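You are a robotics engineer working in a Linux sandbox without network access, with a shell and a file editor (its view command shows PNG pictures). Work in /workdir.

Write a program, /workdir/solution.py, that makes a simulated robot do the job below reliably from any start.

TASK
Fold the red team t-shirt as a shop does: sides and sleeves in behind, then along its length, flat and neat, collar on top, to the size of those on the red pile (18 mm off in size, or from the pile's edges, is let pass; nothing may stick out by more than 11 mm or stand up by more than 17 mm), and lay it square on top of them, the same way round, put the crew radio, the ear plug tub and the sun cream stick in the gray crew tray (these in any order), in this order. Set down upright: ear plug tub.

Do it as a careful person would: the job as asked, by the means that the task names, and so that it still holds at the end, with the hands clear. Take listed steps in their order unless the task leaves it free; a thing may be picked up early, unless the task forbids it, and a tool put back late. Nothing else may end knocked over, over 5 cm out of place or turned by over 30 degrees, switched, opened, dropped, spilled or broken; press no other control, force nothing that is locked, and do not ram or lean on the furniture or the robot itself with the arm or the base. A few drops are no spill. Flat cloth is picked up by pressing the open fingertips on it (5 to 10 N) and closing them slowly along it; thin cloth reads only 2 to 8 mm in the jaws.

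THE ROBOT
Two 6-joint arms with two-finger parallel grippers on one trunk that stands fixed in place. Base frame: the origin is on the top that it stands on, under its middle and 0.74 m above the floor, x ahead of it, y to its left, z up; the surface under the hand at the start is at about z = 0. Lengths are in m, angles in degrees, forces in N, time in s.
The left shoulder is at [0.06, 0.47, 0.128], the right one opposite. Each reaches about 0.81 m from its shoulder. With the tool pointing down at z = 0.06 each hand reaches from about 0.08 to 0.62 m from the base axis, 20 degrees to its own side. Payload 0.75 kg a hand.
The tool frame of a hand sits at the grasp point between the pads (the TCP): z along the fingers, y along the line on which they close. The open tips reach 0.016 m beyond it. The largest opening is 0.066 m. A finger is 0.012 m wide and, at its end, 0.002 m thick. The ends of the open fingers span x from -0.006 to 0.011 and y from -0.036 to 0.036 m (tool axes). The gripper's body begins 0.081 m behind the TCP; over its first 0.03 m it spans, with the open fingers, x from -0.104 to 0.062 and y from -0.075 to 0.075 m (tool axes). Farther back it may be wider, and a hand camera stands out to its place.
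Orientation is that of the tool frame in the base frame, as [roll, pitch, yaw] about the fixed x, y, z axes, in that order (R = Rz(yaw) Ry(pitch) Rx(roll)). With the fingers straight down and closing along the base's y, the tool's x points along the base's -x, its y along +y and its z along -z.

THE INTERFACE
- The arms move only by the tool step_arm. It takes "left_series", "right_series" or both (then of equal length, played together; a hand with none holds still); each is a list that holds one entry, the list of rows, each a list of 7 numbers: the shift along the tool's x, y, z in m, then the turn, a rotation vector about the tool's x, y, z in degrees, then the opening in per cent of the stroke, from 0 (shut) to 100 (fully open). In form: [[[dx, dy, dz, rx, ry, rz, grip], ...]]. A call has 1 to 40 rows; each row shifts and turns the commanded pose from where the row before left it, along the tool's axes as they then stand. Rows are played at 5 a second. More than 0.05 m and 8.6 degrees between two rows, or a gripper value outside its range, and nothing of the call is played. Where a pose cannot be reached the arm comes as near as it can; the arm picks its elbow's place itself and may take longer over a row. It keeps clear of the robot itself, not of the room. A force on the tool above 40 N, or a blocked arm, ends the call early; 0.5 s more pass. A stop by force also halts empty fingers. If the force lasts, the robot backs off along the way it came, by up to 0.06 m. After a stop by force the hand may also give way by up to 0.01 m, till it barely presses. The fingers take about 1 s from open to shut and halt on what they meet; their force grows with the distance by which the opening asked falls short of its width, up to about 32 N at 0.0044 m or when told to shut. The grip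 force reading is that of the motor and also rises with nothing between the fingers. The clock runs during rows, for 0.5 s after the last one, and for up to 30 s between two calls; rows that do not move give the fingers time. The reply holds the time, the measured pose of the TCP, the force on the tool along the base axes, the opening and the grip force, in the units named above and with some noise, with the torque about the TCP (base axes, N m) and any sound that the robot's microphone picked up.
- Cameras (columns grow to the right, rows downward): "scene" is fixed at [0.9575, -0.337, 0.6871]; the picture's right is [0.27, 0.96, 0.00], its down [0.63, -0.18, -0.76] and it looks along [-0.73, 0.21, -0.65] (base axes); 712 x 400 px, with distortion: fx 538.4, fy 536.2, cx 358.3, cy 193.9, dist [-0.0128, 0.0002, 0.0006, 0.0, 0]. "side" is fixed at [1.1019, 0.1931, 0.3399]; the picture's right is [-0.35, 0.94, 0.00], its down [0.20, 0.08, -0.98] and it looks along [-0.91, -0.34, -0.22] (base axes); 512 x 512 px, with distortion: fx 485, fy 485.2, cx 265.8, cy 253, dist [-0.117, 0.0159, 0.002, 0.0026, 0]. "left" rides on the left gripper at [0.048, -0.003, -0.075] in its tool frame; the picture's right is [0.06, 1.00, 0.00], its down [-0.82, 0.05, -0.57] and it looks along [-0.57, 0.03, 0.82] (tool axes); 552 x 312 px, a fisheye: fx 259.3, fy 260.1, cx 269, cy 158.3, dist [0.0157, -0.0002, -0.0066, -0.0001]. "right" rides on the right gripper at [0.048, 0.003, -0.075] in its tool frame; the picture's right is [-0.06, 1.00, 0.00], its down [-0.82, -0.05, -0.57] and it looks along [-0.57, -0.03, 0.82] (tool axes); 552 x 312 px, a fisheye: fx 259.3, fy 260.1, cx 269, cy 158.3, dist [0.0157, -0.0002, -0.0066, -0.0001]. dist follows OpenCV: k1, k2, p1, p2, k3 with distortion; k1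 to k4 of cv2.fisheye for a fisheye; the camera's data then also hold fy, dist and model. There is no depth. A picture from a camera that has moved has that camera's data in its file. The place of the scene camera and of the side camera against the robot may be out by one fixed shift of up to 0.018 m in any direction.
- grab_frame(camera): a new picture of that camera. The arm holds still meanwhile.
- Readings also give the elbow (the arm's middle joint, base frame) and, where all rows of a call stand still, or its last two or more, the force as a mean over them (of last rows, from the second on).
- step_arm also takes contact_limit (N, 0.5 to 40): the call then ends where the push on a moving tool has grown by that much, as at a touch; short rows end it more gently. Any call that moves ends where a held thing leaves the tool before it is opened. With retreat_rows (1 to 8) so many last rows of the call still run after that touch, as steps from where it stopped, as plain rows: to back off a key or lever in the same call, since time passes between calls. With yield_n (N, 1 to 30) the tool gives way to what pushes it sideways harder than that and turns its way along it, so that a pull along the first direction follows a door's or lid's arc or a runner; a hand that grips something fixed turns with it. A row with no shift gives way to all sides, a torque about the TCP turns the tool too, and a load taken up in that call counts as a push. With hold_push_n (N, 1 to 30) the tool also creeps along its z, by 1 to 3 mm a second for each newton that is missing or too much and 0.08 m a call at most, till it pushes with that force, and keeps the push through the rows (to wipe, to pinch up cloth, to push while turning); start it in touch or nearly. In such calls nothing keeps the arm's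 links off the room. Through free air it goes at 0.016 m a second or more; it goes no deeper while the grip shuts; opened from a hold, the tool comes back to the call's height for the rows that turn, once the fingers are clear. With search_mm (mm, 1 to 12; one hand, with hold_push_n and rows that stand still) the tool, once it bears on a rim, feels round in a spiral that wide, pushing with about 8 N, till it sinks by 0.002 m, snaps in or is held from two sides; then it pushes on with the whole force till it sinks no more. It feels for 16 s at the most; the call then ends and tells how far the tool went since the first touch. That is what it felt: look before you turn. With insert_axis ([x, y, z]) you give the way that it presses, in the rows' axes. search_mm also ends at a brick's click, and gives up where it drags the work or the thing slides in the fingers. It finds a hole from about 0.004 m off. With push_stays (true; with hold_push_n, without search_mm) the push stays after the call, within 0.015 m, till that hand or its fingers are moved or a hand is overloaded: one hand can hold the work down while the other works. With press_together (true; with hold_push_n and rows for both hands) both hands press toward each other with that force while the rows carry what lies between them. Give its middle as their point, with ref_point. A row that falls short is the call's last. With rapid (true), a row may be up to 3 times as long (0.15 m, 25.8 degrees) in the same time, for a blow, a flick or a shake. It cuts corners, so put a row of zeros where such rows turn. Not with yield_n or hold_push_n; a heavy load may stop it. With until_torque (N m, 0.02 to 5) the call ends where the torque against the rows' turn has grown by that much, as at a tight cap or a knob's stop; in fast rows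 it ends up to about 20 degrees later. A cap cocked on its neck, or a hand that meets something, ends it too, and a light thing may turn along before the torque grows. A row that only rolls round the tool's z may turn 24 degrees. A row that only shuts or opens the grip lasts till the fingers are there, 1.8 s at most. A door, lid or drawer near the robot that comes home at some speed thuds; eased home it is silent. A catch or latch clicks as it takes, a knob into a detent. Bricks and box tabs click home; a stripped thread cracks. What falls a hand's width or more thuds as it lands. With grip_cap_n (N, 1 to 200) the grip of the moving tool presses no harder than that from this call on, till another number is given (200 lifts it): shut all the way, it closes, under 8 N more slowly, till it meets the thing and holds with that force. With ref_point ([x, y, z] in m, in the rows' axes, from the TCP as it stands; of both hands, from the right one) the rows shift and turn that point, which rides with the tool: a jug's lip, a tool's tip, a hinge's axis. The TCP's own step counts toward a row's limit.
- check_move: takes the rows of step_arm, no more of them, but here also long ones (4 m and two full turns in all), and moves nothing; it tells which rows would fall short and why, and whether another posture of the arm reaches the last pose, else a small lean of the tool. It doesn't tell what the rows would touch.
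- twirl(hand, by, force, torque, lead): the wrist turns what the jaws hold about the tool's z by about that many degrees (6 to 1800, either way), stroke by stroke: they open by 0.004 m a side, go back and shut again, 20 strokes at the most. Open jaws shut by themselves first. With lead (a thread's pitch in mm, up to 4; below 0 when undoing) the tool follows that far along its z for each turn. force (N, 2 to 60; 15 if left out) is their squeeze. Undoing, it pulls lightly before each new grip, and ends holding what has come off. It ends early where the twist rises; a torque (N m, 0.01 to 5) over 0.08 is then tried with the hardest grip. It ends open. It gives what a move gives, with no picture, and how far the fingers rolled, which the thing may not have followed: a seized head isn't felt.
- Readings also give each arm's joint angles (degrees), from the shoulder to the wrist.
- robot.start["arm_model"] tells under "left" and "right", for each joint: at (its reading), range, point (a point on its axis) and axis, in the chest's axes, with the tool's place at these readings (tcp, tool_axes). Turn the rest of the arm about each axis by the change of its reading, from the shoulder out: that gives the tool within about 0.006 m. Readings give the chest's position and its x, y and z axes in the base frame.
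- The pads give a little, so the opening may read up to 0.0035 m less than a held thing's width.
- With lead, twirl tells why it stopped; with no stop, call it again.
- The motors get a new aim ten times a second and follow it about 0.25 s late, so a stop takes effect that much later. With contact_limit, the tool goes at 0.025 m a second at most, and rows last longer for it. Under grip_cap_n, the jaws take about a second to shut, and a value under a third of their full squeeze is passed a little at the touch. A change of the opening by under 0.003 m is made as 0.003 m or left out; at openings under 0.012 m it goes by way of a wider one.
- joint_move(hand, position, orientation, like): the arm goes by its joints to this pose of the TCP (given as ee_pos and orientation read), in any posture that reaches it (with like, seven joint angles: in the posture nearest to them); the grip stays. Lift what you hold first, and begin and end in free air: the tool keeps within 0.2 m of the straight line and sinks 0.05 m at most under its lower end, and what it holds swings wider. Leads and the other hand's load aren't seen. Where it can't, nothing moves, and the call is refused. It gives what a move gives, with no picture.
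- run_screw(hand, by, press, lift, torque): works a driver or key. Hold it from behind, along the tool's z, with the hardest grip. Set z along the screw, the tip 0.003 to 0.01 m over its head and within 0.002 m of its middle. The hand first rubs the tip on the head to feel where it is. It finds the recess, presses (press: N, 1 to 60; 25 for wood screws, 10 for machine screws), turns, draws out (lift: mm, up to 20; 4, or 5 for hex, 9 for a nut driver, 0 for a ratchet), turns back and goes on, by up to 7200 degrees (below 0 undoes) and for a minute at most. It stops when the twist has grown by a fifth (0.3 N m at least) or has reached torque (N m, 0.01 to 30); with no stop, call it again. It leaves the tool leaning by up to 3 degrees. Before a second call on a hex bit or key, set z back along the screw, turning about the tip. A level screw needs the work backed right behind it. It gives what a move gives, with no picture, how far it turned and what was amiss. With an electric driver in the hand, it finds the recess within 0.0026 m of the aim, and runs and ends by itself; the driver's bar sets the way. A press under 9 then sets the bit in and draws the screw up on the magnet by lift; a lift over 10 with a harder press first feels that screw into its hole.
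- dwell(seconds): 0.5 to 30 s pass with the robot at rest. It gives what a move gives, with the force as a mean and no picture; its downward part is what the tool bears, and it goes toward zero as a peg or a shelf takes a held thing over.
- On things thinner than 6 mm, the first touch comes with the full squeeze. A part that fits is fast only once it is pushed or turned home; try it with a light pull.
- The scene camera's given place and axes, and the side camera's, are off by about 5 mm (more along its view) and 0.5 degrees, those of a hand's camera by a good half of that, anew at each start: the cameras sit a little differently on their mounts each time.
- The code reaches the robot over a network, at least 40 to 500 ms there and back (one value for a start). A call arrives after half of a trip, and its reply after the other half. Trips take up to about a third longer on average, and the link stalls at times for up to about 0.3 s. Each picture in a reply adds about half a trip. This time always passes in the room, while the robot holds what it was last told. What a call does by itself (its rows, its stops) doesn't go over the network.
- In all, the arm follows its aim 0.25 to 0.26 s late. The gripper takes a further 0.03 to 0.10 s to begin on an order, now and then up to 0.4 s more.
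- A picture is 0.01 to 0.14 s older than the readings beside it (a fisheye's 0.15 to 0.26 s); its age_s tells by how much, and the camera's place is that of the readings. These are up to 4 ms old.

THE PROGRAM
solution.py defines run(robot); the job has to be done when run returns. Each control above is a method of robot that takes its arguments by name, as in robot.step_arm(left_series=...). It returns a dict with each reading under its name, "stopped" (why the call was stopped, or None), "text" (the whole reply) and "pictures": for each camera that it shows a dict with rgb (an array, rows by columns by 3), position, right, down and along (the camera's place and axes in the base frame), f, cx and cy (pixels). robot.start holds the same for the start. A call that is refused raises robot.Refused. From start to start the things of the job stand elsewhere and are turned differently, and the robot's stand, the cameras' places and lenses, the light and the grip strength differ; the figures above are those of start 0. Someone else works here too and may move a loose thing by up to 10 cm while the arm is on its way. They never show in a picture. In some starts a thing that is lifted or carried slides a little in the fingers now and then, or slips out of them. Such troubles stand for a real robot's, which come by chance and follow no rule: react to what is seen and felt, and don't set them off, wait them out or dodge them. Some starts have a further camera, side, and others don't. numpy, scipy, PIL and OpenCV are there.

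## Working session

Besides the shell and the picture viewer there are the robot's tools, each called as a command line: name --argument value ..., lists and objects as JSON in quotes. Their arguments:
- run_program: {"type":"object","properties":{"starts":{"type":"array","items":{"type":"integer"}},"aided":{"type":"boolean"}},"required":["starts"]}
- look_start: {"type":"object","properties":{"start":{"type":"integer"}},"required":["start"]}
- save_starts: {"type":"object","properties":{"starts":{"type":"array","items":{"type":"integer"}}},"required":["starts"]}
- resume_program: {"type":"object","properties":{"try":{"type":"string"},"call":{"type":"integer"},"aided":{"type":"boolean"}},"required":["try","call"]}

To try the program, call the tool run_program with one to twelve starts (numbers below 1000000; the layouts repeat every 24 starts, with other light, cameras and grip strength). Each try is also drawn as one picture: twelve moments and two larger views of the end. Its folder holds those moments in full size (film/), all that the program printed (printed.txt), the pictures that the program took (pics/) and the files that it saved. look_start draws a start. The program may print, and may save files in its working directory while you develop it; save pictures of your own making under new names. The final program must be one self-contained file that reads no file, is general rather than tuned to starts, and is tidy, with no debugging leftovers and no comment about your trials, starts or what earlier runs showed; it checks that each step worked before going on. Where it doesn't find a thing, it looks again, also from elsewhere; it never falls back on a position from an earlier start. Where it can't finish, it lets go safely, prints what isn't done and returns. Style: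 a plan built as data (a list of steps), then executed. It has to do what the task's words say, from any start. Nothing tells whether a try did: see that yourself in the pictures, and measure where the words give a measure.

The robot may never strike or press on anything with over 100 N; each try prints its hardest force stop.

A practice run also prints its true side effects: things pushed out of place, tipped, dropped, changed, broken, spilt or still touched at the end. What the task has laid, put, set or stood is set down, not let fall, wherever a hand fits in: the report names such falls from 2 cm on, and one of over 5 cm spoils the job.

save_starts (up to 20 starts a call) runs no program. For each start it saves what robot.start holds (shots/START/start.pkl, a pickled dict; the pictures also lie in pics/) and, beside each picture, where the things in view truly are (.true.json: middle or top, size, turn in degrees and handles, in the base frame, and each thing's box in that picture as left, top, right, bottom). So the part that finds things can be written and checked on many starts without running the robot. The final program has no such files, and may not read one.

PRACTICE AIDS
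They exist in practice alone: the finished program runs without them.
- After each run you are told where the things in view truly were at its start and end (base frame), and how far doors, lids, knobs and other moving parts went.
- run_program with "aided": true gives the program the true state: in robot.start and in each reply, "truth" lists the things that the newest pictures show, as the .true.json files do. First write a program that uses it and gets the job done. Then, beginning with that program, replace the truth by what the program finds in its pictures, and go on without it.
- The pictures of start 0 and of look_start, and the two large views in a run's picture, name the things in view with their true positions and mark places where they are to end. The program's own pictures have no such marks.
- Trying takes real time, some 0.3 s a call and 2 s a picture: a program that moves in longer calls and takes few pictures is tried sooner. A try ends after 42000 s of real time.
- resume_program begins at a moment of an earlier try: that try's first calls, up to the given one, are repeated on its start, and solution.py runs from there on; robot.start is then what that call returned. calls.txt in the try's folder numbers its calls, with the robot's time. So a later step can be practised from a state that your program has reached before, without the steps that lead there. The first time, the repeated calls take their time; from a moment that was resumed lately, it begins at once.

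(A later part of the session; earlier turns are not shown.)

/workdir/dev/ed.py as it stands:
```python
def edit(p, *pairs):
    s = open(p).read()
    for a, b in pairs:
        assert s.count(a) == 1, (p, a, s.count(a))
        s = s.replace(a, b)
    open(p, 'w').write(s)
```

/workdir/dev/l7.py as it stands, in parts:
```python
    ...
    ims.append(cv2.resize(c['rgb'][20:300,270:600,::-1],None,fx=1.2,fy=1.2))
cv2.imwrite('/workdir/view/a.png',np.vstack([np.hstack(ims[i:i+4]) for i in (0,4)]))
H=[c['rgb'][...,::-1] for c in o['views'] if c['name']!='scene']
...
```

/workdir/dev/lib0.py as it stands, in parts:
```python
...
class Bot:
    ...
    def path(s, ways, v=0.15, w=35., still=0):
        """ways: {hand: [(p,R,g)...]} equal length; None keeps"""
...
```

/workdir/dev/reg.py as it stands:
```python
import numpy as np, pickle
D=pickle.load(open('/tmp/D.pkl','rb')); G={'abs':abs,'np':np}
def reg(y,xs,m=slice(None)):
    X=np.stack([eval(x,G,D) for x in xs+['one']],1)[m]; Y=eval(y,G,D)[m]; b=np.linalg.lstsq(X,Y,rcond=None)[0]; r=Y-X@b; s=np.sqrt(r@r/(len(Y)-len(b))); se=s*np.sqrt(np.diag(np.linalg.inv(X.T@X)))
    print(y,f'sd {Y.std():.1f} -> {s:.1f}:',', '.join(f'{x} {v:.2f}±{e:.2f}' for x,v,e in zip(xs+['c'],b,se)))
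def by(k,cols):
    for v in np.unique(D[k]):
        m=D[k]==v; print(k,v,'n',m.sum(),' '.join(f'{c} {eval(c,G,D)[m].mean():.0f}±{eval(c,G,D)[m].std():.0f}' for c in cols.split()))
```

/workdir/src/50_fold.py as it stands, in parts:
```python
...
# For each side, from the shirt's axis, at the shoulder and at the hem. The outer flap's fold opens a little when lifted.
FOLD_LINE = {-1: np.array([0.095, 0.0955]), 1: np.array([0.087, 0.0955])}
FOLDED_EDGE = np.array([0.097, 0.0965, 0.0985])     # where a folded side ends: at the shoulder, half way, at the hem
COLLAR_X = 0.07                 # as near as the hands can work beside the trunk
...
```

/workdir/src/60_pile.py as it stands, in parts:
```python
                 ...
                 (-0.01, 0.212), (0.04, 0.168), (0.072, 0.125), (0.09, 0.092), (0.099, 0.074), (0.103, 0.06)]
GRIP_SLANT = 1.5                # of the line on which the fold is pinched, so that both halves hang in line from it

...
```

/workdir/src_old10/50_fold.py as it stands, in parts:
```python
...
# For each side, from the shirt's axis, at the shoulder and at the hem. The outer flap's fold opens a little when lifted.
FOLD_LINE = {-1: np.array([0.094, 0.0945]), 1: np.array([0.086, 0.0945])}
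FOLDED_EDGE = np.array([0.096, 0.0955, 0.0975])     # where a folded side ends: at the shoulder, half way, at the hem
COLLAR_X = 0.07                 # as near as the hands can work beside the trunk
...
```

```bash
cd /workdir; python - <<'EOF'
import sys; sys.path.insert(0,'dev')
from ed import edit
edit('src/60_pile.py',("GRIP_SLANT = 1.5 ","GRIP_SLANT = 1.1 "))
edit('src/50_fold.py',
("FOLD_LINE = {-1: np.array([0.095, 0.0955]), 1: np.array([0.087, 0.0955])}","FOLD_LINE = {-1: np.array([0.094, 0.0945]), 1: np.array([0.086, 0.0945])}"),
("FOLDED_EDGE = np.array([0.097, 0.0965, 0.0985]) ","FOLDED_EDGE = np.array([0.096, 0.0955, 0.0975]) "))
EOF
cat src/[0-9]*.py > solution.py; diff solution.py dev/final_099.py; cat src/70_tray.py
```

```text
689,690c689,690
< AXIS_Y = {-1: -0.016, 1: -0.005}                    # after each side fold, so that both hands reach the next grips
< LAYING_DRAG = np.array([0.025, 0.045])              # keeps the body taut, off the flap, while that is laid
---
> AXIS_Y = {-1: -0.016, 1: -0.005}                # after each side fold, so that both hands reach the next grips
> LAYING_DRAG = np.array([0.025, 0.045])          # keeps the body taut, off the flap, while that is laid
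1010,1013c1010,1013
< # A flatter climb shoves the pile's top shirt along, and a steeper one lets the side folds fall open.
< LAYING_STROKE = [(-0.152, 0.035), (-0.143, 0.062), (-0.128, 0.098), (-0.108, 0.14), (-0.083, 0.19), (-0.06, 0.237),
<                  (-0.01, 0.212), (0.04, 0.168), (0.072, 0.125), (0.09, 0.092), (0.099, 0.074), (0.103, 0.06)]
< GRIP_SLANT = 1.1                # of the line on which the fold is pinched, so that both halves hang in line from it
---
> # It climbs steeply, so as not to shove the pile's top shirt along, and briskly, so that the side folds stay shut.
> LAYING_STROKE = [(-0.152, 0.035), (-0.146, 0.058), (-0.136, 0.083), (-0.122, 0.112), (-0.106, 0.15), (-0.092, 0.2),
>                  (-0.077, 0.266), (-0.035, 0.245), (0.006, 0.205), (0.045, 0.165), (0.069, 0.132), (0.082, 0.109),
>                  (0.092, 0.089), (0.099, 0.074), (0.103, 0.06)]
1033c1033,1034
<     rig, shirt, pile = job.rig, job.shirt, job.pile
---
>     rig, pile = job.rig, job.pile
>     shirt = find_shirt(job, job.shirt)
1035,1036c1036
<     line = shirt.frame.shifted(min(shirt.length - 0.014, room - 0.026))
<     pinch(job, across(rig, shirt, replace(line, yaw=line.yaw + GRIP_SLANT), 0, CLOTH_Z + 0.004), 0.04)
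---
>     pinch(job, across(rig, shirt, shirt.frame, min(shirt.length - 0.014, room - 0.026), CLOTH_Z + 0.004), 0.04)
# ---------------------------------------------------------------- the things for the tray

# A way in which a thing can rest: the corners of its coloured body and of its white cap, if it has one.
# What is not round from above has its length along u. grip_z is that of the fingertips over its foot.
Shape = namedtuple("Shape", "solids round grip_z")
# The slot is its place in the tray, whose u points away from the robot.
Thing = namedtuple("Thing", "name colour width force slot shapes")
Place = namedtuple("Place", "frame shape")


def rounded_box(half_length, half_width, corner):
    return np.array([(u * (half_length - corner * a), v * (half_width - corner * b))
                     for u, v in ((1, 1), (1, -1), (-1, -1), (-1, 1)) for a, b in ((1, 0), (0, 1))[::u * v]])


def solid(corners, low, high):
    return np.array([(*corner[:2], z) for corner in corners for z in (low, high)])


def capped_cylinder(radius, cap_radius, cap_z, height, grip_z):
    """Its shapes, upright and lying."""
    circle = np.array([heading(angle) for angle in range(0, 360, 15)])
    solids = [solid(radius * circle, 0, cap_z), solid(cap_radius * circle, cap_z, height)]
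    return [Shape(solids, True, grip_z), Shape([s[:, ::-1] + [-height / 2, 0, cap_radius] for s in solids], False, 0.005)]


STICK = Thing("sun cream stick", ORANGE, 0.035, 12, (-0.045, -0.048), capped_cylinder(0.017, 0.018, 0.054, 0.07, 0.022))
TUB = Thing("ear plug tub", BLUE, 0.041, 12, (0.042, -0.044), capped_cylinder(0.0205, 0.021, 0.032, 0.045, 0.012))
RADIO = Thing("crew radio", YELLOW, 0.052, 25, (0, 0.032), [Shape([solid(rounded_box(0.045, 0.026, 0.006), 0.002, 0.027)], False, 0.005)])
THINGS = (STICK, TUB, RADIO)
TRAY_OUTLINE = prism(rounded_box(0.089, 0.089, 0.008), 0.026, 0.03)
TRAY_HEIGHT, TRAY_FLOOR, TRAY_INSIDE = 0.03, 0.004, 0.087
HOVER_Z = 0.095                         # of the fingertips, clear of the tallest thing
BARE_SPOT = Frame(0.34, -0.05, 5)       # where the open shirt lay
TRAY_LOOKS = [(0.26, -0.35, 0.28, 0, -10), (0.40, -0.30, 0.26, 0, 0), (0.30, -0.15, 0.28, 0, -10),
              (0.32, -0.50, 0.28, 0, -10), (0.44, -0.48, 0.24, 80, 0), (0.16, -0.30, 0.26, 0, -10)]


def solids_at(place):
    return [np.c_[place.frame.to_table(points[:, :2]), points[:, 2]] for points in place.shape.solids]


def top_of(place):
    return max(points[:, 2].max() for points in place.shape.solids)


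def silhouette(view, place):
    """How much of each pixel a thing's coloured body would cover, and how much its cap."""
    canvas = np.zeros((*2 * np.array(view.rgb.shape[:2]), 2), np.uint8)
    parts = zip(solids_at(place), ((255, 0), (0, 255)))
    for points, shade in sorted(parts, key=lambda part: -np.linalg.norm(part[0].mean(0) - view.place()[0])):
        cv2.fillConvexPoly(canvas, cv2.convexHull(np.round(32 * view.pixels(points) + 8).astype(np.int32)), shade, shift=4)
    return np.moveaxis(cv2.resize(canvas, view.rgb.shape[1::-1], interpolation=cv2.INTER_AREA), -1, 0) / np.float32(255)


def fit_silhouette(view, patch, shape, yaw):
    """The place at which the shape covers a patch of the picture best, and how well, 1 at best.

    What the patch spans is label or cap. The fingers and other coloured things may hide a part of the shape.
    """
    hull = cv2.convexHull(np.argwhere(patch)[:, ::-1].astype(np.int32))
    spanned = cv2.fillConvexPoly(np.zeros(patch.shape, np.uint8), hull, 1) > 0
    not_body = np.where((view.hsv[..., 2] > 0.2) & (view.hsv[..., 1] < 0.45), 1, 0.15) * ~spanned

    def middle(image):
        return view.on_level(view.rays(ndimage.center_of_mass(image)[::-1]), shape.solids[0][:, 2].mean())[0]

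    spot = target = middle(patch)
    for _ in range(3):
        body, _ = silhouette(view, Place(Frame(*spot, yaw), shape))
        if body.any():
            spot = spot + 0.8 * (target - middle(body))

    def place(x):
        return Place(Frame(*(spot + x[:2] / 200), yaw + (0 if shape.round else 15 * x[2])), shape)

    def misfit(x):
        body, cap = silhouette(view, place(x))
        return -body[spanned].sum() / (spanned.sum() - cap[spanned & ~patch].sum() + np.vdot(body, not_body))

    best = optimize.minimize(misfit, np.zeros(3), method="Nelder-Mead",
                             options={"initial_simplex": np.eye(4, 3), "xatol": 0.05, "fatol": 0.003})
    return place(best.x), -best.fun


def patches_of(view, colour):
    """The small patches of a colour on the right half of the table. Those that lie close together count as one."""
    labels, count = ndimage.label(view.mask(colour))
    spots = {}
    for label in range(1, count + 1):
        points = view.on_level(view.rays(np.argwhere(labels == label)[:, ::-1]), 0.02)
        if np.ptp(points, axis=0).max() < 0.15 and np.linalg.norm(points.mean(0) - [0.3, -0.3]) < 0.45:
            spots[label] = points.mean(0)
    groups = {tuple(label for label in spots if np.linalg.norm(spots[label] - spot) < 0.05) for spot in spots.values()}
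    return [patch for patch in (np.isin(labels, group) for group in groups) if patch.sum() > 50]


def spot_thing(view, thing):
    """Where and how the thing rests in this view, or None."""
    patches, fits = patches_of(view, thing.colour), []
    for shape in thing.shapes:
        yaws = [0] if shape.round else range(0, 180 * len(shape.solids), 60)
        fits += [fit_silhouette(view, patch, shape, yaw) for patch in patches for yaw in yaws]
        if any(match > 0.8 for _, match in fits):
            break

    def merit(fit):
        """A lying thing's body looks much the same either way round; its cap is the bright end."""
        cap = silhouette(view, fit[0])[1]
        return fit[1] + 0.3 * np.vdot(cap, view.hsv[..., 2]) / (cap.sum() + 1)
    return max((fit for fit in fits if fit[1] > 0.45), key=merit, default=[None])[0]


def spot_tray(view, before):
    """The tray's frame in this view, or None. A part of it is enough if that is where it was before."""
    rough, score = match_outline([view], GRAY, TRAY_OUTLINE, range(-45, 45, 5))
    fit = fit_place([view], GRAY, TRAY_OUTLINE, rough)
    if before and fit.seen > 0.35 and off_by(fit.values, before, 0.005, 0.005, 3) < 1:
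        return before
    return fit.values if score > 0.3 and fit.seen > 0.52 else None


def survey(job, sought):
    """Look from one place after another till the tray and the sought thing have been seen."""
    before, job.tray, job.places[sought.name] = job.tray, None, None
    for x, y, z, yaw, lean in TRAY_LOOKS:
        view, = look_from(job.rig, {"right": Pose(np.array([x, y, z]), tool_axes(yaw, lean), STROKE)})
        job.tray = job.tray or spot_tray(view, before)
        for thing in THINGS:
            job.places[thing.name] = spot_thing(view, thing) or job.places.get(thing.name)
        if job.tray and job.places[sought.name]:
            return job.places[sought.name]
    raise Failed(f"the {sought.name if job.tray else 'tray'} is not to be seen")


def in_tray(job, place):
    return np.abs(job.tray.to_own(np.vstack(solids_at(place)))).max() < TRAY_INSIDE


def tipped(thing, place):
    return thing is TUB and not place.shape.round


def footprint(place):
    return points_along(cv2.convexHull(np.vstack(solids_at(place))[:, :2].astype(np.float32))[:, 0], 30)


def obstacles(job, thing):
    """Points round the tray and round each of the other things, with their heights."""
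    others = [job.places[other.name] for other in THINGS if other is not thing and job.places.get(other.name)]
    return ([(points_along(placed(TRAY_OUTLINE, job.tray)[:, :2]), TRAY_HEIGHT)]
            + [(footprint(place), top_of(place) + TRAY_FLOOR) for place in others])


def gap(points, others):
    return np.linalg.norm(points[:, None, :2] - others[:, :2], axis=-1).min()


def free_slot(job, thing):
    """The thing's slot in the tray, or the nearest place with room if something lies in the way."""
    outline = footprint(job.places[thing.name]._replace(frame=Frame(0, 0, 0)))
    covered, around = np.vstack([outline, outline / 2]), np.vstack([points for points, _ in obstacles(job, thing)])

    def merit(slot):
        return min(gap(job.tray.shifted(*slot).to_table(covered), around), 0.008) - np.hypot(*(slot - thing.slot)) / 50
    shifts = np.stack(np.meshgrid(*[np.arange(-0.12, 0.121, 0.006)] * 2), -1).reshape(-1, 2)
    slots = [slot for slot in thing.slot + shifts if np.abs(slot + outline).max() < TRAY_INSIDE]
    return job.tray.shifted(*max(slots, key=merit))


def hand_yaw(job, thing, place):
    """The yaw at which the open fingers have most room round the thing, and the hand reaches it well."""
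    arm, frame = job.rig.arms["right"], place.frame
    if not place.shape.round:
        return (frame.yaw + 70) % 180 - 70

    def merit(yaw):
        fingers = Frame(frame.x, frame.y, yaw).to_table([(0, 0.036), (0, -0.036), (0, 0.052), (0, -0.052)])
        room = min(0.022, *(gap(fingers, points) for points, _ in obstacles(job, thing)))
        return room - arm.lean_to_reach(frame.at(0, 0, 0.04), yaw) / 3000 - abs(yaw - 15) / 3e4
    return max(range(-60, 91, 10), key=merit)


def look_closely(job, thing):
    """Bring the open hand over the thing and see from there where it is; from other sides if a label hides its colour."""
    rig, other_sides = job.rig, [100, -60]
    yaw = hand_yaw(job, thing, job.places[thing.name])
    for _ in range(5):
        expected = job.places[thing.name]
        axes = tool_axes(yaw, rig.arms["right"].lean_to_reach(expected.frame.at(0, 0, 0.04), yaw))
        above = Pose(expected.frame.at(0, 0, HOVER_Z) - 0.035 * heading(yaw), axes, STROKE)
        rig.move({"right": [above._replace(tip=above.tip + 0.03 * UP)]}, speed=TRAVEL)
        place = spot_thing(*look_from(rig, {"right": above}), thing)
        if place:
            job.places[thing.name] = place
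            if np.linalg.norm(place.frame.at(0, 0) - expected.frame.at(0, 0)) < 0.015 and place.shape is expected.shape:
                return place
        elif other_sides:
            yaw = other_sides.pop(0)
        else:
            break
    raise Failed("it is no longer where it was seen")


def check_hold(rig, thing):
    if not -0.007 < rig.width("right") - thing.width < 0.005:
        raise Failed("it is not between the fingers")


def take(rig, thing, grip):
    rig.move({"right": [grip._replace(tip=np.r_[grip.tip[:2], HOVER_Z])]}, speed=0.12)
    rig.move({"right": [grip]}, speed=0.07, rest=1)
    rig.run({"right": [grip._replace(opening=0)] * 3}, grip_cap_n=thing.force)
    check_hold(rig, thing)


def lift(job, thing, height):
    """Lift the gripped thing. If the hand's camera then has it elsewhere, it has slid and is put back."""
    rig, grip = job.rig, job.rig.arms["right"].pose
    before = rig.look("right")
    near = ndimage.binary_dilation(silhouette(before, job.places[thing.name])[0], iterations=12)
    rig.move({"right": [grip._replace(tip=grip.tip + height * UP)]}, speed=0.08)
    was, now = (view.mask(thing.colour) & near for view in (before, rig.look("right")))
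    check_hold(rig, thing)
    if (was & now).sum() < 0.5 * (was | now).sum():
        rig.run(rig.route({"right": [grip]}, speed=0.05), grip_cap_n=thing.force / 3)
        raise Failed("it has slid in the fingers")


def move_thing(job, thing, spot, level):
    """Carry the thing just high enough to a spot, and set it down on that level."""
    rig, place = job.rig, job.places[thing.name]
    yaw, floor = hand_yaw(job, thing, place), TRAY_FLOOR if in_tray(job, place) else 0
    lean = rig.arms["right"].lean_to_reach(place.frame.at(0, 0, 0.04), yaw)

    def grip(frame, z, yaw, opening):
        ahead = 0.002 + 0.012 * np.tan(np.radians(lean))
        return Pose(frame.at(0, 0, z + place.shape.grip_z) + ahead * heading(yaw), tool_axes(yaw, lean), opening)

    way = np.linspace(place.frame.at(0, 0), spot.at(0, 0), 20)
    height = 0.016 + max([TRAY_HEIGHT] + [top for points, top in obstacles(job, thing) if gap(way, points) < thing.width / 2 + 0.014])
    take(rig, thing, grip(place.frame, floor, yaw, STROKE))
    lift(job, thing, height - floor)
    yaw = hand_yaw(job, thing, place._replace(frame=spot))
    rig.move({"right": [grip(spot, height, yaw, 0)]}, speed=0.12, rest=1)
    check_hold(rig, thing)
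    rig.move({"right": [grip(spot, level - 0.002, yaw, 0)]}, speed=0.05, rest=2)


def stand_up(job, thing):
    """Grip the lying thing aslant from the side of its cap, and turn it on its foot."""
    rig, place = job.rig, job.places[thing.name]
    yaw = hand_yaw(job, thing, place)
    first, last = (-40, 50) if heading(yaw) @ heading(place.frame.yaw) > 0 else (50, -40)

    def grip(lean, z, opening):
        axes = tool_axes(yaw, lean)
        return Pose(place.frame.at(0, 0, z) + TIP * axes[:, 2], axes, opening)

    take(rig, thing, grip(first, top_of(place) / 2, STROKE))
    rig.move({"right": [grip(first, 0.045, 0), grip(last, 0.045, 0)]}, speed=0.08, rest=1)
    check_hold(rig, thing)
    rig.move({"right": [grip(last, np.ptp(np.vstack(place.shape.solids)[:, 0]) / 2 - 0.001, 0)]}, speed=0.04, rest=2)


def raise_hand(rig, hand):
    """Open the fingers just enough and go straight up."""
    arm = rig.arms[hand]
    rig.move({hand: [Pose(None, None, max(arm.pose.opening, min(rig.width(hand) + 0.018, STROKE)))]}, rest=2)
    rig.move({hand: [Pose(np.array([*arm.pose.tip[:2], max(arm.pose.tip[2], 0.12)]))]}, speed=0.12)


def put_in_tray(job, thing):
    """Do what the thing still needs, till it is seen in the tray. A tipped tub is first stood up on the bare table."""
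    rig = job.rig

    def done(place):
        return in_tray(job, place) and not tipped(thing, place)

    for _ in range(9):
        if done(survey(job, thing)):
            return
        try:
            place = look_closely(job, thing)
            if done(place):
                return raise_hand(rig, "right")
            if not tipped(thing, place):
                move_thing(job, thing, free_slot(job, thing), TRAY_FLOOR)
            elif off_by(replace(place.frame, yaw=hand_yaw(job, thing, place)), BARE_SPOT, 0.04, 0.04, 22) < 1:
                stand_up(job, thing)
            else:
                move_thing(job, thing, BARE_SPOT, 0)
            raise_hand(rig, "right")
        except Failed as trouble:
            print(f"{thing.name}: {trouble}; trying again")
            raise_hand(rig, "right")
            rig.jump("right", rig.arms["right"].rest_pose)
    raise Failed(f"the {thing.name} does not get to rest in the tray as it should")


def check_tray(job):
    for thing in THINGS:
        put_in_tray(job, thing)
```

```bash
cd /workdir && cp solution.py dev/final_125.py && cp -r src src_old11 && python -c "import solution"
```

```text
(no output)
```

run_program --starts '[288,289,290,291,292,293,294,295,296,297,298,299]'

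```text
start 288: the program ran to its end; ended at 507 s after 242 calls; force stops 0; side effects: none; picture: runs/125_start288/film.png
truly, at the start (base frame, m): red team t-shirt middle [0.321, 0.1, 0.002], its own corners (two of the hem, then the upper outer ends) [[0.581, -0.082, 0.002], [0.581, 0.282, 0.003], [0.194, 0.374, 0.003], [0.194, -0.174, 0.003]], the middle of its top edge [0.097, 0.1, 0.002], 100% lying open; crew radio middle [0.506, -0.208, 0.015], turned 96.0 degrees; gray crew tray top [0.335, -0.3, 0.004], turned 90.0 degrees; ear plug tub middle [0.49, -0.286, 0.023], turned 103.0 degrees; sun cream stick middle [0.475, -0.392, 0.035], turned 111.0 degrees; gray crew tray middle [0.335, -0.3, 0.015], turned 90.0 degrees
truly, at the end (base frame, m): red team t-shirt middle [0.344, 0.557, 0.052], its own corners (two of the hem, then the upper outer ends) [[0.255, 0.471, 0.052], [0.218, 0.528, 0.052], [0.347, 0.481, 0.055], [0.283, 0.594, 0.051]], the middle of its top edge [0.241, 0.505, 0.049], 27% lying open; crew radio middle [0.32, -0.269, 0.019], turned 91.0 degrees; gray crew tray top [0.335, -0.3, 0.004], turned 90.0 degrees; ear plug tub middle [0.378, -0.342, 0.027], turned 112.0 degrees; sun cream stick middle [0.289, -0.347, 0.039], turned 121.0 degrees; gray crew tray middle [0.335, -0.3, 0.015], turned 90.0 degrees; folded team t-shirt middle [0.339, 0.548, 0.031], turned 122.0 degrees

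start 289: the program ran to its end; ended at 412 s after 235 calls; force stops 0; side effects: none; picture: runs/125_start289/film.png
truly, at the start (base frame, m): red team t-shirt middle [0.321, 0.05, 0.002], its own corners (two of the hem, then the upper outer ends) [[0.581, -0.132, 0.002], [0.581, 0.232, 0.003], [0.194, 0.324, 0.003], [0.194, -0.224, 0.003]], the middle of its top edge [0.097, 0.05, 0.002], 100% lying open; crew radio middle [0.417, -0.208, 0.015], turned 77.0 degrees; gray crew tray top [0.335, -0.35, 0.004], turned 90.0 degrees; ear plug tub middle [0.501, -0.335, 0.023], turned 73.0 degrees; sun cream stick middle [0.539, -0.415, 0.035], turned 76.0 degrees; gray crew tray middle [0.335, -0.35, 0.015], turned 90.0 degrees
truly, at the end (base frame, m): red team t-shirt middle [0.375, 0.502, 0.052], its own corners (two of the hem, then the upper outer ends) [[0.247, 0.434, 0.048], [0.253, 0.545, 0.052], [0.328, 0.442, 0.055], [0.341, 0.553, 0.051]], the middle of its top edge [0.261, 0.513, 0.05], 28% lying open; crew radio middle [0.32, -0.321, 0.019], turned 90.0 degrees; gray crew tray top [0.335, -0.35, 0.004], turned 90.0 degrees; ear plug tub middle [0.378, -0.397, 0.027], turned 62.0 degrees; sun cream stick middle [0.29, -0.401, 0.039], turned 97.0 degrees; folded team t-shirt middle [0.374, 0.499, 0.031], turned 90.0 degrees; gray crew tray middle [0.335, -0.35, 0.015], turned 90.0 degrees; folded team t-shirt middle [0.363, 0.497, 0.01], turned 91.0 degrees

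start 290: the program ran to its end; ended at 417 s after 235 calls; force stops 0; side effects: none; picture: runs/125_start290/film.png
truly, at the start (base frame, m): red team t-shirt middle [0.321, 0.0, 0.002], its own corners (two of the hem, then the upper outer ends) [[0.581, -0.182, 0.002], [0.581, 0.182, 0.003], [0.194, 0.274, 0.003], [0.194, -0.274, 0.003]], the middle of its top edge [0.097, 0.0, 0.002], 100% lying open; crew radio middle [0.384, -0.236, 0.015], turned 80.0 degrees; gray crew tray top [0.335, -0.4, 0.004], turned 90.0 degrees; ear plug tub middle [0.477, -0.397, 0.023], turned 66.0 degrees; sun cream stick middle [0.53, -0.316, 0.035], turned 85.0 degrees; gray crew tray middle [0.335, -0.4, 0.015], turned 90.0 degrees
truly, at the end (base frame, m): red team t-shirt middle [0.416, 0.406, 0.052], its own corners (two of the hem, then the upper outer ends) [[0.296, 0.358, 0.05], [0.279, 0.456, 0.046], [0.367, 0.337, 0.056], [0.384, 0.453, 0.051]], the middle of its top edge [0.302, 0.42, 0.048], 27% lying open; crew radio middle [0.318, -0.372, 0.019], turned 90.0 degrees; gray crew tray top [0.335, -0.4, 0.004], turned 90.0 degrees; ear plug tub middle [0.375, -0.445, 0.027], turned 107.0 degrees; sun cream stick middle [0.287, -0.45, 0.039], turned 95.0 degrees; folded team t-shirt middle [0.404, 0.403, 0.031], turned 90.0 degrees; folded team t-shirt middle [0.402, 0.402, 0.01], turned 90.0 degrees; gray crew tray middle [0.335, -0.4, 0.015], turned 90.0 degrees

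start 291: the program ran to its end; ended at 734 s after 434 calls; force stops 0; side effects: none; picture: runs/125_start291/film.png
truly, at the start (base frame, m): red team t-shirt middle [0.321, 0.1, 0.002], its own corners (two of the hem, then the upper outer ends) [[0.581, -0.082, 0.002], [0.581, 0.282, 0.003], [0.194, 0.374, 0.003], [0.194, -0.174, 0.003]], the middle of its top edge [0.097, 0.1, 0.002], 100% lying open; crew radio middle [0.499, -0.222, 0.015], turned 85.0 degrees; gray crew tray top [0.335, -0.3, 0.004], turned 90.0 degrees; ear plug tub middle [0.527, -0.3, 0.023], turned 117.0 degrees; sun cream stick middle [0.49, -0.369, 0.035], turned 118.0 degrees; folded team t-shirt middle [0.407, 0.472, 0.031], turned 89.0 degrees; folded team t-shirt middle [0.41, 0.47, 0.01], turned 86.0 degrees; gray crew tray middle [0.335, -0.3, 0.015], turned 90.0 degrees
truly, at the end (base frame, m): red team t-shirt middle [0.413, 0.478, 0.053], its own corners (two of the hem, then the upper outer ends) [[0.286, 0.452, 0.051], [0.285, 0.528, 0.05], [0.378, 0.415, 0.056], [0.374, 0.521, 0.05]], the middle of its top edge [0.302, 0.488, 0.048], 27% lying open; crew radio middle [0.527, -0.223, 0.026], turned -19.0 degrees; gray crew tray top [0.335, -0.3, 0.004], turned 90.0 degrees; ear plug tub middle [0.373, -0.343, 0.027], turned 106.0 degrees; sun cream stick middle [0.288, -0.347, 0.039], turned 128.0 degrees; gray crew tray middle [0.335, -0.3, 0.015], turned 90.0 degrees; folded team t-shirt middle [0.408, 0.473, 0.031], turned 91.0 degrees; folded team t-shirt middle [0.404, 0.473, 0.01], turned 89.0 degrees
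crew radio: it is not between the fingers; trying again
crew radio: it is not between the fingers; trying again
crew radio: it is not between the fingers; trying again
crew radio: it is not between the fingers; trying again
crew radio: it is not between the fingers; trying again
crew radio: it is not between the fingers; trying again
crew radio: it is not between the fingers; trying again
crew radio: it is not between the fingers; trying again
crew radio: it is not between the fingers; trying again
Not done: put the crew radio in the tray (the crew radio does not get to rest in the tray as it should)
crew radio: it is not between the fingers; trying again
crew radio: it is not between the fingers; trying again
crew radio: it is not between the fingers; trying again
crew radio: it is not between the fingers; trying again
crew radio: it is not between the fingers; trying again
crew radio: it is not between the fingers; trying again
crew radio: it is not between the fingers; trying again
crew radio: it is not between the fingers; trying again
crew radio: it is not between the fingers; trying again
Not done: see that all three are in the tray (the crew radio does not get to rest in the tray as it should)

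start 292: the program ran to its end; ended at 535 s after 265 calls; force stops 0; side effects: none; picture: runs/125_start292/film.png
truly, at the start (base frame, m): red team t-shirt middle [0.321, 0.05, 0.002], its own corners (two of the hem, then the upper outer ends) [[0.581, -0.132, 0.002], [0.581, 0.232, 0.003], [0.194, 0.324, 0.003], [0.194, -0.224, 0.003]], the middle of its top edge [0.097, 0.05, 0.002], 100% lying open; crew radio middle [0.504, -0.226, 0.015], turned 84.0 degrees; gray crew tray top [0.335, -0.35, 0.004], turned 90.0 degrees; ear plug tub middle [0.504, -0.359, 0.023], turned 110.0 degrees; sun cream stick middle [0.48, -0.448, 0.035], turned 98.0 degrees; folded team t-shirt middle [0.397, 0.485, 0.031], turned 78.0 degrees; folded team t-shirt middle [0.399, 0.486, 0.01], turned 75.0 degrees; gray crew tray middle [0.335, -0.35, 0.015], turned 90.0 degrees
truly, at the end (base frame, m): red team t-shirt middle [0.408, 0.491, 0.052], its own corners (two of the hem, then the upper outer ends) [[0.285, 0.481, 0.051], [0.288, 0.54, 0.052], [0.361, 0.429, 0.061], [0.383, 0.56, 0.051]], the middle of its top edge [0.293, 0.504, 0.049], 26% lying open; crew radio middle [0.319, -0.32, 0.019], turned 91.0 degrees; gray crew tray top [0.335, -0.35, 0.004], turned 90.0 degrees; ear plug tub middle [0.377, -0.394, 0.027], turned 151.0 degrees; sun cream stick middle [0.289, -0.399, 0.039], turned 108.0 degrees; gray crew tray middle [0.335, -0.35, 0.015], turned 90.0 degrees; folded team t-shirt middle [0.398, 0.494, 0.031], turned 82.0 degrees; folded team t-shirt middle [0.396, 0.502, 0.01], turned 80.0 degrees

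start 293: the program ran to its end; ended at 556 s after 273 calls; force stops 0; side effects: none; picture: runs/125_start293/film.png
truly, at the start (base frame, m): red team t-shirt middle [0.321, 0.05, 0.002], its own corners (two of the hem, then the upper outer ends) [[0.581, -0.132, 0.002], [0.581, 0.232, 0.003], [0.194, 0.324, 0.003], [0.194, -0.224, 0.003]], the middle of its top edge [0.097, 0.05, 0.002], 100% lying open; crew radio middle [0.503, -0.244, 0.015], turned 109.0 degrees; gray crew tray top [0.335, -0.35, 0.004], turned 90.0 degrees; ear plug tub middle [0.556, -0.337, 0.023], turned 82.0 degrees; sun cream stick middle [0.512, -0.41, 0.035], turned 86.0 degrees; folded team t-shirt middle [0.386, 0.475, 0.031], turned 94.0 degrees; folded team t-shirt middle [0.386, 0.469, 0.01], turned 92.0 degrees; gray crew tray middle [0.335, -0.35, 0.015], turned 90.0 degrees
truly, at the end (base frame, m): red team t-shirt middle [0.389, 0.483, 0.051], its own corners (two of the hem, then the upper outer ends) [[0.258, 0.424, 0.051], [0.268, 0.513, 0.057], [0.366, 0.414, 0.056], [0.351, 0.526, 0.051]], the middle of its top edge [0.274, 0.485, 0.051], 28% lying open; crew radio middle [0.319, -0.32, 0.019], turned 90.0 degrees; gray crew tray top [0.335, -0.35, 0.004], turned 90.0 degrees; ear plug tub middle [0.377, -0.396, 0.027], turned 122.0 degrees; sun cream stick middle [0.289, -0.398, 0.039], turned 97.0 degrees; folded team t-shirt middle [0.375, 0.474, 0.031], turned 96.0 degrees; gray crew tray middle [0.335, -0.35, 0.015], turned 90.0 degrees; folded team t-shirt middle [0.372, 0.472, 0.01], turned 94.0 degrees
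ear plug tub: it is not between the fingers; trying again

start 294: the program ran to its end; ended at 596 s after 256 calls; force stops 0; side effects: none; picture: runs/125_start294/film.png
truly, at the start (base frame, m): red team t-shirt middle [0.321, 0.05, 0.002], its own corners (two of the hem, then the upper outer ends) [[0.581, -0.132, 0.002], [0.581, 0.232, 0.003], [0.194, 0.324, 0.003], [0.194, -0.224, 0.003]], the middle of its top edge [0.097, 0.05, 0.002], 100% lying open; crew radio middle [0.505, -0.224, 0.015], turned 74.0 degrees; gray crew tray top [0.335, -0.35, 0.004], turned 90.0 degrees; ear plug tub middle [0.508, -0.324, 0.023], turned 78.0 degrees; sun cream stick middle [0.516, -0.421, 0.035], turned 109.0 degrees; folded team t-shirt middle [0.322, 0.493, 0.031], turned 117.0 degrees; folded team t-shirt middle [0.325, 0.491, 0.01], turned 115.0 degrees; gray crew tray middle [0.335, -0.35, 0.015], turned 90.0 degrees
truly, at the end (base frame, m): red team t-shirt middle [0.327, 0.496, 0.051], its own corners (two of the hem, then the upper outer ends) [[0.242, 0.382, 0.048], [0.193, 0.464, 0.051], [0.32, 0.426, 0.054], [0.279, 0.523, 0.051]], the middle of its top edge [0.226, 0.447, 0.048], 29% lying open; crew radio middle [0.319, -0.319, 0.019], turned 90.0 degrees; gray crew tray top [0.335, -0.35, 0.004], turned 90.0 degrees; ear plug tub middle [0.377, -0.396, 0.027], turned 118.0 degrees; sun cream stick middle [0.289, -0.4, 0.039], turned 119.0 degrees; folded team t-shirt middle [0.32, 0.495, 0.031], turned 118.0 degrees; folded team t-shirt middle [0.318, 0.492, 0.01], turned 117.0 degrees; gray crew tray middle [0.335, -0.35, 0.015], turned 90.0 degrees

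start 295: the program ran to its end; ended at 459 s after 262 calls; force stops 0; side effects: none; picture: runs/125_start295/film.png
truly, at the start (base frame, m): red team t-shirt middle [0.371, 0.05, 0.002], its own corners (two of the hem, then the upper outer ends) [[0.631, -0.132, 0.002], [0.631, 0.232, 0.003], [0.244, 0.324, 0.003], [0.244, -0.224, 0.003]], the middle of its top edge [0.147, 0.05, 0.002], 100% lying open; crew radio middle [0.572, -0.248, 0.015], turned 88.0 degrees; gray crew tray top [0.385, -0.35, 0.004], turned 90.0 degrees; ear plug tub middle [0.521, -0.332, 0.023], turned 91.0 degrees; sun cream stick middle [0.578, -0.406, 0.035], turned 102.0 degrees; gray crew tray middle [0.385, -0.35, 0.015], turned 90.0 degrees
truly, at the end (base frame, m): red team t-shirt middle [0.382, 0.484, 0.052], its own corners (two of the hem, then the upper outer ends) [[0.275, 0.401, 0.049], [0.247, 0.47, 0.052], [0.374, 0.413, 0.055], [0.34, 0.528, 0.05]], the middle of its top edge [0.28, 0.438, 0.048], 28% lying open; crew radio middle [0.368, -0.318, 0.019], turned 90.0 degrees; gray crew tray top [0.385, -0.35, 0.004], turned 90.0 degrees; ear plug tub middle [0.425, -0.395, 0.027], turned 132.0 degrees; sun cream stick middle [0.338, -0.399, 0.039], turned 112.0 degrees; folded team t-shirt middle [0.37, 0.475, 0.031], turned 114.0 degrees; folded team t-shirt middle [0.37, 0.477, 0.01], turned 113.0 degrees; gray crew tray middle [0.385, -0.35, 0.015], turned 90.0 degrees
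ear plug tub: it is not between the fingers; trying again

start 296: the program ran to its end; ended at 505 s after 243 calls; force stops 0; side effects: none; picture: runs/125_start296/film.png
truly, at the start (base frame, m): red team t-shirt middle [0.321, 0.05, 0.002], its own corners (two of the hem, then the upper outer ends) [[0.581, -0.132, 0.002], [0.581, 0.232, 0.003], [0.194, 0.324, 0.003], [0.194, -0.224, 0.003]], the middle of its top edge [0.097, 0.05, 0.002], 100% lying open; crew radio middle [0.502, -0.259, 0.015], turned 82.0 degrees; gray crew tray top [0.335, -0.35, 0.004], turned 90.0 degrees; ear plug tub middle [0.541, -0.353, 0.023], turned 69.0 degrees; sun cream stick middle [0.482, -0.428, 0.035], turned 88.0 degrees; gray crew tray middle [0.335, -0.35, 0.015], turned 90.0 degrees
truly, at the end (base frame, m): red team t-shirt middle [0.378, 0.485, 0.052], its own corners (two of the hem, then the upper outer ends) [[0.255, 0.504, 0.05], [0.27, 0.568, 0.045], [0.318, 0.443, 0.057], [0.361, 0.551, 0.051]], the middle of its top edge [0.273, 0.525, 0.048], 27% lying open; crew radio middle [0.319, -0.319, 0.019], turned 90.0 degrees; gray crew tray top [0.335, -0.35, 0.004], turned 90.0 degrees; ear plug tub middle [0.376, -0.394, 0.027], turned 29.0 degrees; sun cream stick middle [0.289, -0.397, 0.039], turned 99.0 degrees; folded team t-shirt middle [0.379, 0.475, 0.031], turned 71.0 degrees; gray crew tray middle [0.335, -0.35, 0.015], turned 90.0 degrees; folded team t-shirt middle [0.369, 0.482, 0.01], turned 72.0 degrees

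start 297: the program ran to its end; ended at 596 s after 258 calls; force stops 0; side effects: none; picture: runs/125_start297/film.png
truly, at the start (base frame, m): red team t-shirt middle [0.371, 0.1, 0.002], its own corners (two of the hem, then the upper outer ends) [[0.631, -0.082, 0.002], [0.631, 0.282, 0.003], [0.244, 0.374, 0.003], [0.244, -0.174, 0.003]], the middle of its top edge [0.147, 0.1, 0.002], 100% lying open; crew radio middle [0.572, -0.193, 0.015], turned 92.0 degrees; gray crew tray top [0.385, -0.3, 0.004], turned 90.0 degrees; ear plug tub middle [0.528, -0.337, 0.023], turned 80.0 degrees; sun cream stick middle [0.548, -0.406, 0.035], turned 70.0 degrees; gray crew tray middle [0.385, -0.3, 0.015], turned 90.0 degrees
truly, at the end (base frame, m): red team t-shirt middle [0.365, 0.527, 0.052], its own corners (two of the hem, then the upper outer ends) [[0.233, 0.512, 0.052], [0.252, 0.595, 0.045], [0.304, 0.485, 0.059], [0.325, 0.587, 0.051]], the middle of its top edge [0.259, 0.567, 0.049], 27% lying open; crew radio middle [0.369, -0.271, 0.019], turned 90.0 degrees; gray crew tray top [0.385, -0.3, 0.004], turned 90.0 degrees; ear plug tub middle [0.424, -0.346, 0.027], turned 70.0 degrees; sun cream stick middle [0.336, -0.35, 0.039], turned 110.0 degrees; folded team t-shirt middle [0.358, 0.529, 0.031], turned 79.0 degrees; folded team t-shirt middle [0.356, 0.537, 0.01], turned 78.0 degrees; gray crew tray middle [0.385, -0.3, 0.015], turned 90.0 degrees

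start 298: the program ran to its end; ended at 448 s after 244 calls; force stops 0; side effects: none; picture: runs/125_start298/film.png
truly, at the start (base frame, m): red team t-shirt middle [0.321, 0.05, 0.002], its own corners (two of the hem, then the upper outer ends) [[0.581, -0.132, 0.002], [0.581, 0.232, 0.003], [0.194, 0.324, 0.003], [0.194, -0.224, 0.003]], the middle of its top edge [0.097, 0.05, 0.002], 100% lying open; crew radio middle [0.517, -0.218, 0.015], turned 97.0 degrees; gray crew tray top [0.335, -0.35, 0.004], turned 90.0 degrees; ear plug tub middle [0.475, -0.324, 0.023], turned 108.0 degrees; sun cream stick middle [0.548, -0.419, 0.035], turned 105.0 degrees; gray crew tray middle [0.335, -0.35, 0.015], turned 90.0 degrees
truly, at the end (base frame, m): red team t-shirt middle [0.416, 0.487, 0.052], its own corners (two of the hem, then the upper outer ends) [[0.32, 0.387, 0.051], [0.281, 0.493, 0.05], [0.398, 0.417, 0.055], [0.367, 0.525, 0.052]], the middle of its top edge [0.302, 0.459, 0.049], 28% lying open; crew radio middle [0.319, -0.319, 0.019], turned 90.0 degrees; gray crew tray top [0.335, -0.35, 0.004], turned 90.0 degrees; ear plug tub middle [0.375, -0.393, 0.027], turned 99.0 degrees; sun cream stick middle [0.29, -0.398, 0.039], turned 115.0 degrees; gray crew tray middle [0.335, -0.35, 0.015], turned 90.0 degrees; folded team t-shirt middle [0.417, 0.487, 0.031], turned 106.0 degrees; folded team t-shirt middle [0.405, 0.478, 0.01], turned 107.0 degrees
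ear plug tub: it is not between the fingers; trying again

start 299: the program ran to its end; ended at 552 s after 294 calls; force stops 0; side effects: none; picture: runs/125_start299/film.png
truly, at the start (base frame, m): red team t-shirt middle [0.321, 0.1, 0.002], its own corners (two of the hem, then the upper outer ends) [[0.581, -0.082, 0.002], [0.581, 0.282, 0.003], [0.194, 0.374, 0.003], [0.194, -0.174, 0.003]], the middle of its top edge [0.097, 0.1, 0.002], 100% lying open; crew radio middle [0.523, -0.219, 0.015], turned 91.0 degrees; gray crew tray top [0.335, -0.3, 0.004], turned 90.0 degrees; ear plug tub middle [0.53, -0.288, 0.023], turned 92.0 degrees; sun cream stick middle [0.504, -0.351, 0.035], turned 94.0 degrees; gray crew tray middle [0.335, -0.3, 0.015], turned 90.0 degrees
truly, at the end (base frame, m): red team t-shirt middle [0.432, 0.504, 0.052], its own corners (two of the hem, then the upper outer ends) [[0.313, 0.442, 0.052], [0.3, 0.522, 0.054], [0.394, 0.441, 0.058], [0.393, 0.567, 0.051]], the middle of its top edge [0.319, 0.509, 0.049], 27% lying open; crew radio middle [0.319, -0.266, 0.019], turned 90.0 degrees; gray crew tray top [0.335, -0.3, 0.004], turned 90.0 degrees; ear plug tub middle [0.337, -0.046, 0.023], turned 38.0 degrees; sun cream stick middle [0.29, -0.346, 0.039], turned 98.0 degrees; gray crew tray middle [0.335, -0.3, 0.015], turned 90.0 degrees; folded team t-shirt middle [0.417, 0.498, 0.031], turned 96.0 degrees; folded team t-shirt middle [0.413, 0.493, 0.01], turned 95.0 degrees
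Not done: stand the ear plug tub in the tray (the ear plug tub is not to be seen)
Not done: see that all three are in the tray (the ear plug tub is not to be seen)
```

```bash
cd /workdir; export OMP_NUM_THREADS=1; ls runs/125_start291 | head -20; ls runs/125_start291/pics | grep png | tail -75 | head -40 | tr '\n' ' '; sed -n '222,252p' runs/125_start291/calls.txt | cut -c1-200; cat dev/rp.py | head -60
```

```text
calls.txt
film
film.png
pics
printed.txt
solution.py
090_right.png 093_left.png 094_right.png 095_scene.png 108_left.png 109_right.png 111_left.png 117_left.png 123_left.png 129_left.png 135_left.png 141_left.png 147_left.png 150_left.png 151_right.png 152_scene.png 160_left.png 161_right.png 173_left.png 174_right.png 183_left.png 191_left.png 197_left.png 203_left.png 208_left.png 214_left.png 219_left.png 223_right.png 226_right.png 230_right.png 232_right.png 239_right.png 241_right.png 244_right.png 248_right.png 250_right.png 257_right.png 259_right.png 262_right.png 271_right.png 222 411.5 s grab_frame
223 414.3 s step_arm
224 415.4 s step_arm
225 415.5 s grab_frame
226 417.0 s step_arm
227 419.2 s step_arm
228 422.2 s step_arm
229 423.8 s step_arm
230 425.4 s step_arm
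231 427.4 s joint_move
232 428.7 s step_arm
233 428.8 s grab_frame
234 431.7 s step_arm
235 432.9 s step_arm
236 433.0 s grab_frame
237 434.8 s step_arm
238 437.0 s step_arm
239 439.4 s step_arm
240 440.8 s step_arm
241 442.4 s step_arm
242 444.5 s joint_move
243 445.9 s step_arm
244 446.0 s grab_frame
245 449.0 s step_arm
246 450.2 s step_arm
247 450.2 s grab_frame
248 451.5 s step_arm
249 453.7 s step_arm
250 455.9 s step_arm
251 457.3 s step_arm
252 458.9 s step_arm
# offline replay of an unaided run: load(d) -> rig, views (calibrated)
import glob, json, sys, os, pickle
sys.path.insert(0,'/workdir/dev')
exec(''.join(open(f).read() for f in sorted(glob.glob('/workdir/src/[0-9]*.py'))))
np.set_printoptions(linewidth=200, suppress=True, precision=3)
def mount(h):
    s = 1 if h == 'left' else -1
    r = unit(np.array([0.06*s, .9982, 0])); a = unit(np.array([-.5732, .0345*s, .8188])); a = unit(a - r*(a@r))
    return np.array([.0475, -.003*s, -.075]), np.column_stack([r, np.cross(a, r), a])
class FakeRig:
    def __init__(s):
        s.arms = {n: Arm(n) for n in HANDS}; s.scene_errors = np.zeros(6); s.reply = {}
        for a in s.arms.values(): a.pose = a.rest_pose
def load(d):
    rig = FakeRig(); views = []
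    for f in sorted(glob.glob(d + '/pics/*.png')):
        n, cam = os.path.basename(f)[:-4].split('_')
        if n == '000' or cam == 'side': continue
        p = json.load(open(f[:-4] + '.json')); p['rgb'] = cv2.imread(f)[:, :, ::-1].copy()
        if cam in HANDS:
            mp, mA = mount(cam); A = np.column_stack([p['right'], p['down'], p['along']]); U, _, Vt = np.linalg.svd(A); T = U @ Vt @ mA.T
            rig.reply = {cam + '_ee_pos': np.array(p['position']) - T @ mp, cam + '_orientation': Rotation.from_matrix(T).as_euler('xyz', degrees=True)}
        v = View(rig, cam, p); v.n = int(n); views.append(v)
    cf = d + '/cal.pkl'
    if os.path.exists(cf): rig.scene_errors, rig.arms['left'].errors, rig.arms['right'].errors, rig.open = pickle.load(open(cf, 'rb'))
    else:
        rough, _ = match_outline(views[:3], RED, Shirt(Frame(0, 0, 0)).own_outline(), range(-30, 31, 3))
        rig.open = astuple(calibrate(rig, views[:19], rough))
        pickle.dump((rig.scene_errors, rig.arms['left'].errors, rig.arms['right'].errors, rig.open), open(cf, 'wb'))
    return rig, views
def cam(v):
    p, A = v.place(); c = dict(v.picture); c['position'] = p; c['right'], c['down'], c['along'] = A.T; c['name'] = v.camera; return c
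def tip(v):
    tcp, A = v.rig.arms[v.camera].true_tcp(v.joints); return tcp + TIP * A[:, 2], np.degrees(np.arctan2(-A[0, 1], A[1, 1]))
def mm(x): return np.round(np.asarray(x, float) * 1e3).astype(int).tolist()
def fr(f): return f'({f.x*1e3:.0f},{f.y*1e3:.0f},{f.yaw:.1f})' if f else 'None'
def sh(s): return f'{fr(s.frame)} len {s.length*1e3:.0f} skew {s.skew*1e3:.0f} ' + ' '.join(f'{k}:{mm(v)}' for k, v in s.edges.items())
if __name__ == '__main__':
    rig, views = load(glob.glob('/workdir/runs/' + sys.argv[1] + '*')[0]); print(rig.open)
    for v in views[19:]:
        if v.camera in HANDS: t, y = tip(v); print(v.n, v.camera, mm(t), round(y, 1))
```

```bash
cd /workdir && export OMP_NUM_THREADS=1; timeout 550 python dev/fu.py 125 2>&1 | tail -14
```

```text
125/288 lay w214 | L[110,105,100] R[106,102,100] w216 fit u[-134,115] v[-100,109] seen 0.90
125/289 lay w224 | L[112,109,104] R[112,108,101] w224 fit u[-132,123] v[-111,112] seen 0.95
125/290 lay w219 | L[115,109,101] R[107,103,99] w222 fit u[-135,122] v[-101,114] seen 0.95
125/291 lay w218 | L[115,108,100] R[104,100,94] w219 fit u[-136,117] v[-99,115] seen 0.90
125/292 lay w212 | L[105,105,99] R[109,106,96] w214 fit u[-136,123] v[-107,104] seen 0.87
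125/293 lay w222 | L[114,113,107] R[107,103,101] w221 fit u[-133,124] v[-101,114] seen 0.89
125/294 lay w222 | L[108,109,104] R[114,108,102] w223 fit u[-132,118] v[-114,108] seen 0.90
125/295 lay w213 | L[108,108,102] R[105,101,98] w213 fit u[-134,116] v[-102,108] seen 0.93
125/296 lay w224 | L[119,114,103] R[105,101,102] w224 fit u[-135,117] v[-102,119] seen 0.91
125/297 lay w217 | L[111,106,98] R[107,104,98] w218 fit u[-134,122] v[-106,110] seen 0.92
125/298 lay w227 | L[110,106,104] R[118,109,101] w228 fit u[-133,112] v[-106,109] seen 0.88
125/299 lay w221 | L[112,108,100] R[109,105,97] w221 fit u[-134,120] v[-101,107] seen 0.92
```

```bash
cd /workdir && export OMP_NUM_THREADS=1; cat > dev/mt.py <<'EOF'
# mt.py run out cols scale n1 n2 ... | a-b : montage of right-hand pictures
import sys,glob,cv2,os,numpy as np
d=glob.glob('/workdir/runs/'+sys.argv[1]+'*')[0]; cols=int(sys.argv[3]); sc=float(sys.argv[4]); ims=[]
rg=[[int(x) for x in a.split('-')] for a in sys.argv[5:]]
for f in sorted(glob.glob(d+'/pics/*.png')):
    n=int(os.path.basename(f).split('_')[0])
    if any(r[0]<=n<=r[-1] for r in rg):
        im=cv2.resize(cv2.imread(f),(int(552*sc),int(312*sc)),interpolation=cv2.INTER_AREA); cv2.putText(im,str(n),(2,14),0,0.5,(0,255,255),1); ims.append(im)
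print(len(ims))
while len(ims)%cols: ims.append(np.zeros_like(ims[0]))
cv2.imwrite('/workdir/view/'+sys.argv[2]+'.png',np.vstack([np.hstack(ims[i:i+cols]) for i in range(0,len(ims),cols)]))
EOF
python dev/mt.py 125_start291 a 3 0.8 250-296; ls runs/125_start299/pics | grep png | tail -45 | tr '\n' ' '; sed -n '208,222p' runs/125_start291/calls.txt | tr '\n' ';'
```

```text
9
153_scene.png 161_left.png 162_right.png 173_left.png 174_right.png 184_left.png 192_left.png 198_left.png 203_left.png 209_left.png 212_right.png 216_right.png 220_right.png 222_right.png 229_right.png 231_right.png 234_right.png 238_right.png 240_right.png 247_right.png 250_right.png 254_right.png 256_right.png 263_right.png 266_right.png 276_right.png 278_right.png 280_right.png 282_right.png 285_right.png 287_right.png 295_right.png 298_right.png 303_right.png 305_right.png 311_right.png 313_right.png 315_right.png 317_right.png 319_right.png 322_right.png 324_right.png 326_right.png 328_right.png 330_right.png 208 391.8 s grab_frame;209 393.1 s step_arm;210 395.1 s step_arm;211 397.7 s step_arm;212 397.8 s grab_frame;213 399.3 s step_arm;214 399.5 s grab_frame;215 401.8 s step_arm;216 403.8 s step_arm;217 405.2 s step_arm;218 406.8 s step_arm;219 409.4 s step_arm;220 409.5 s grab_frame;221 411.5 s step_arm;222 411.5 s grab_frame;
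```

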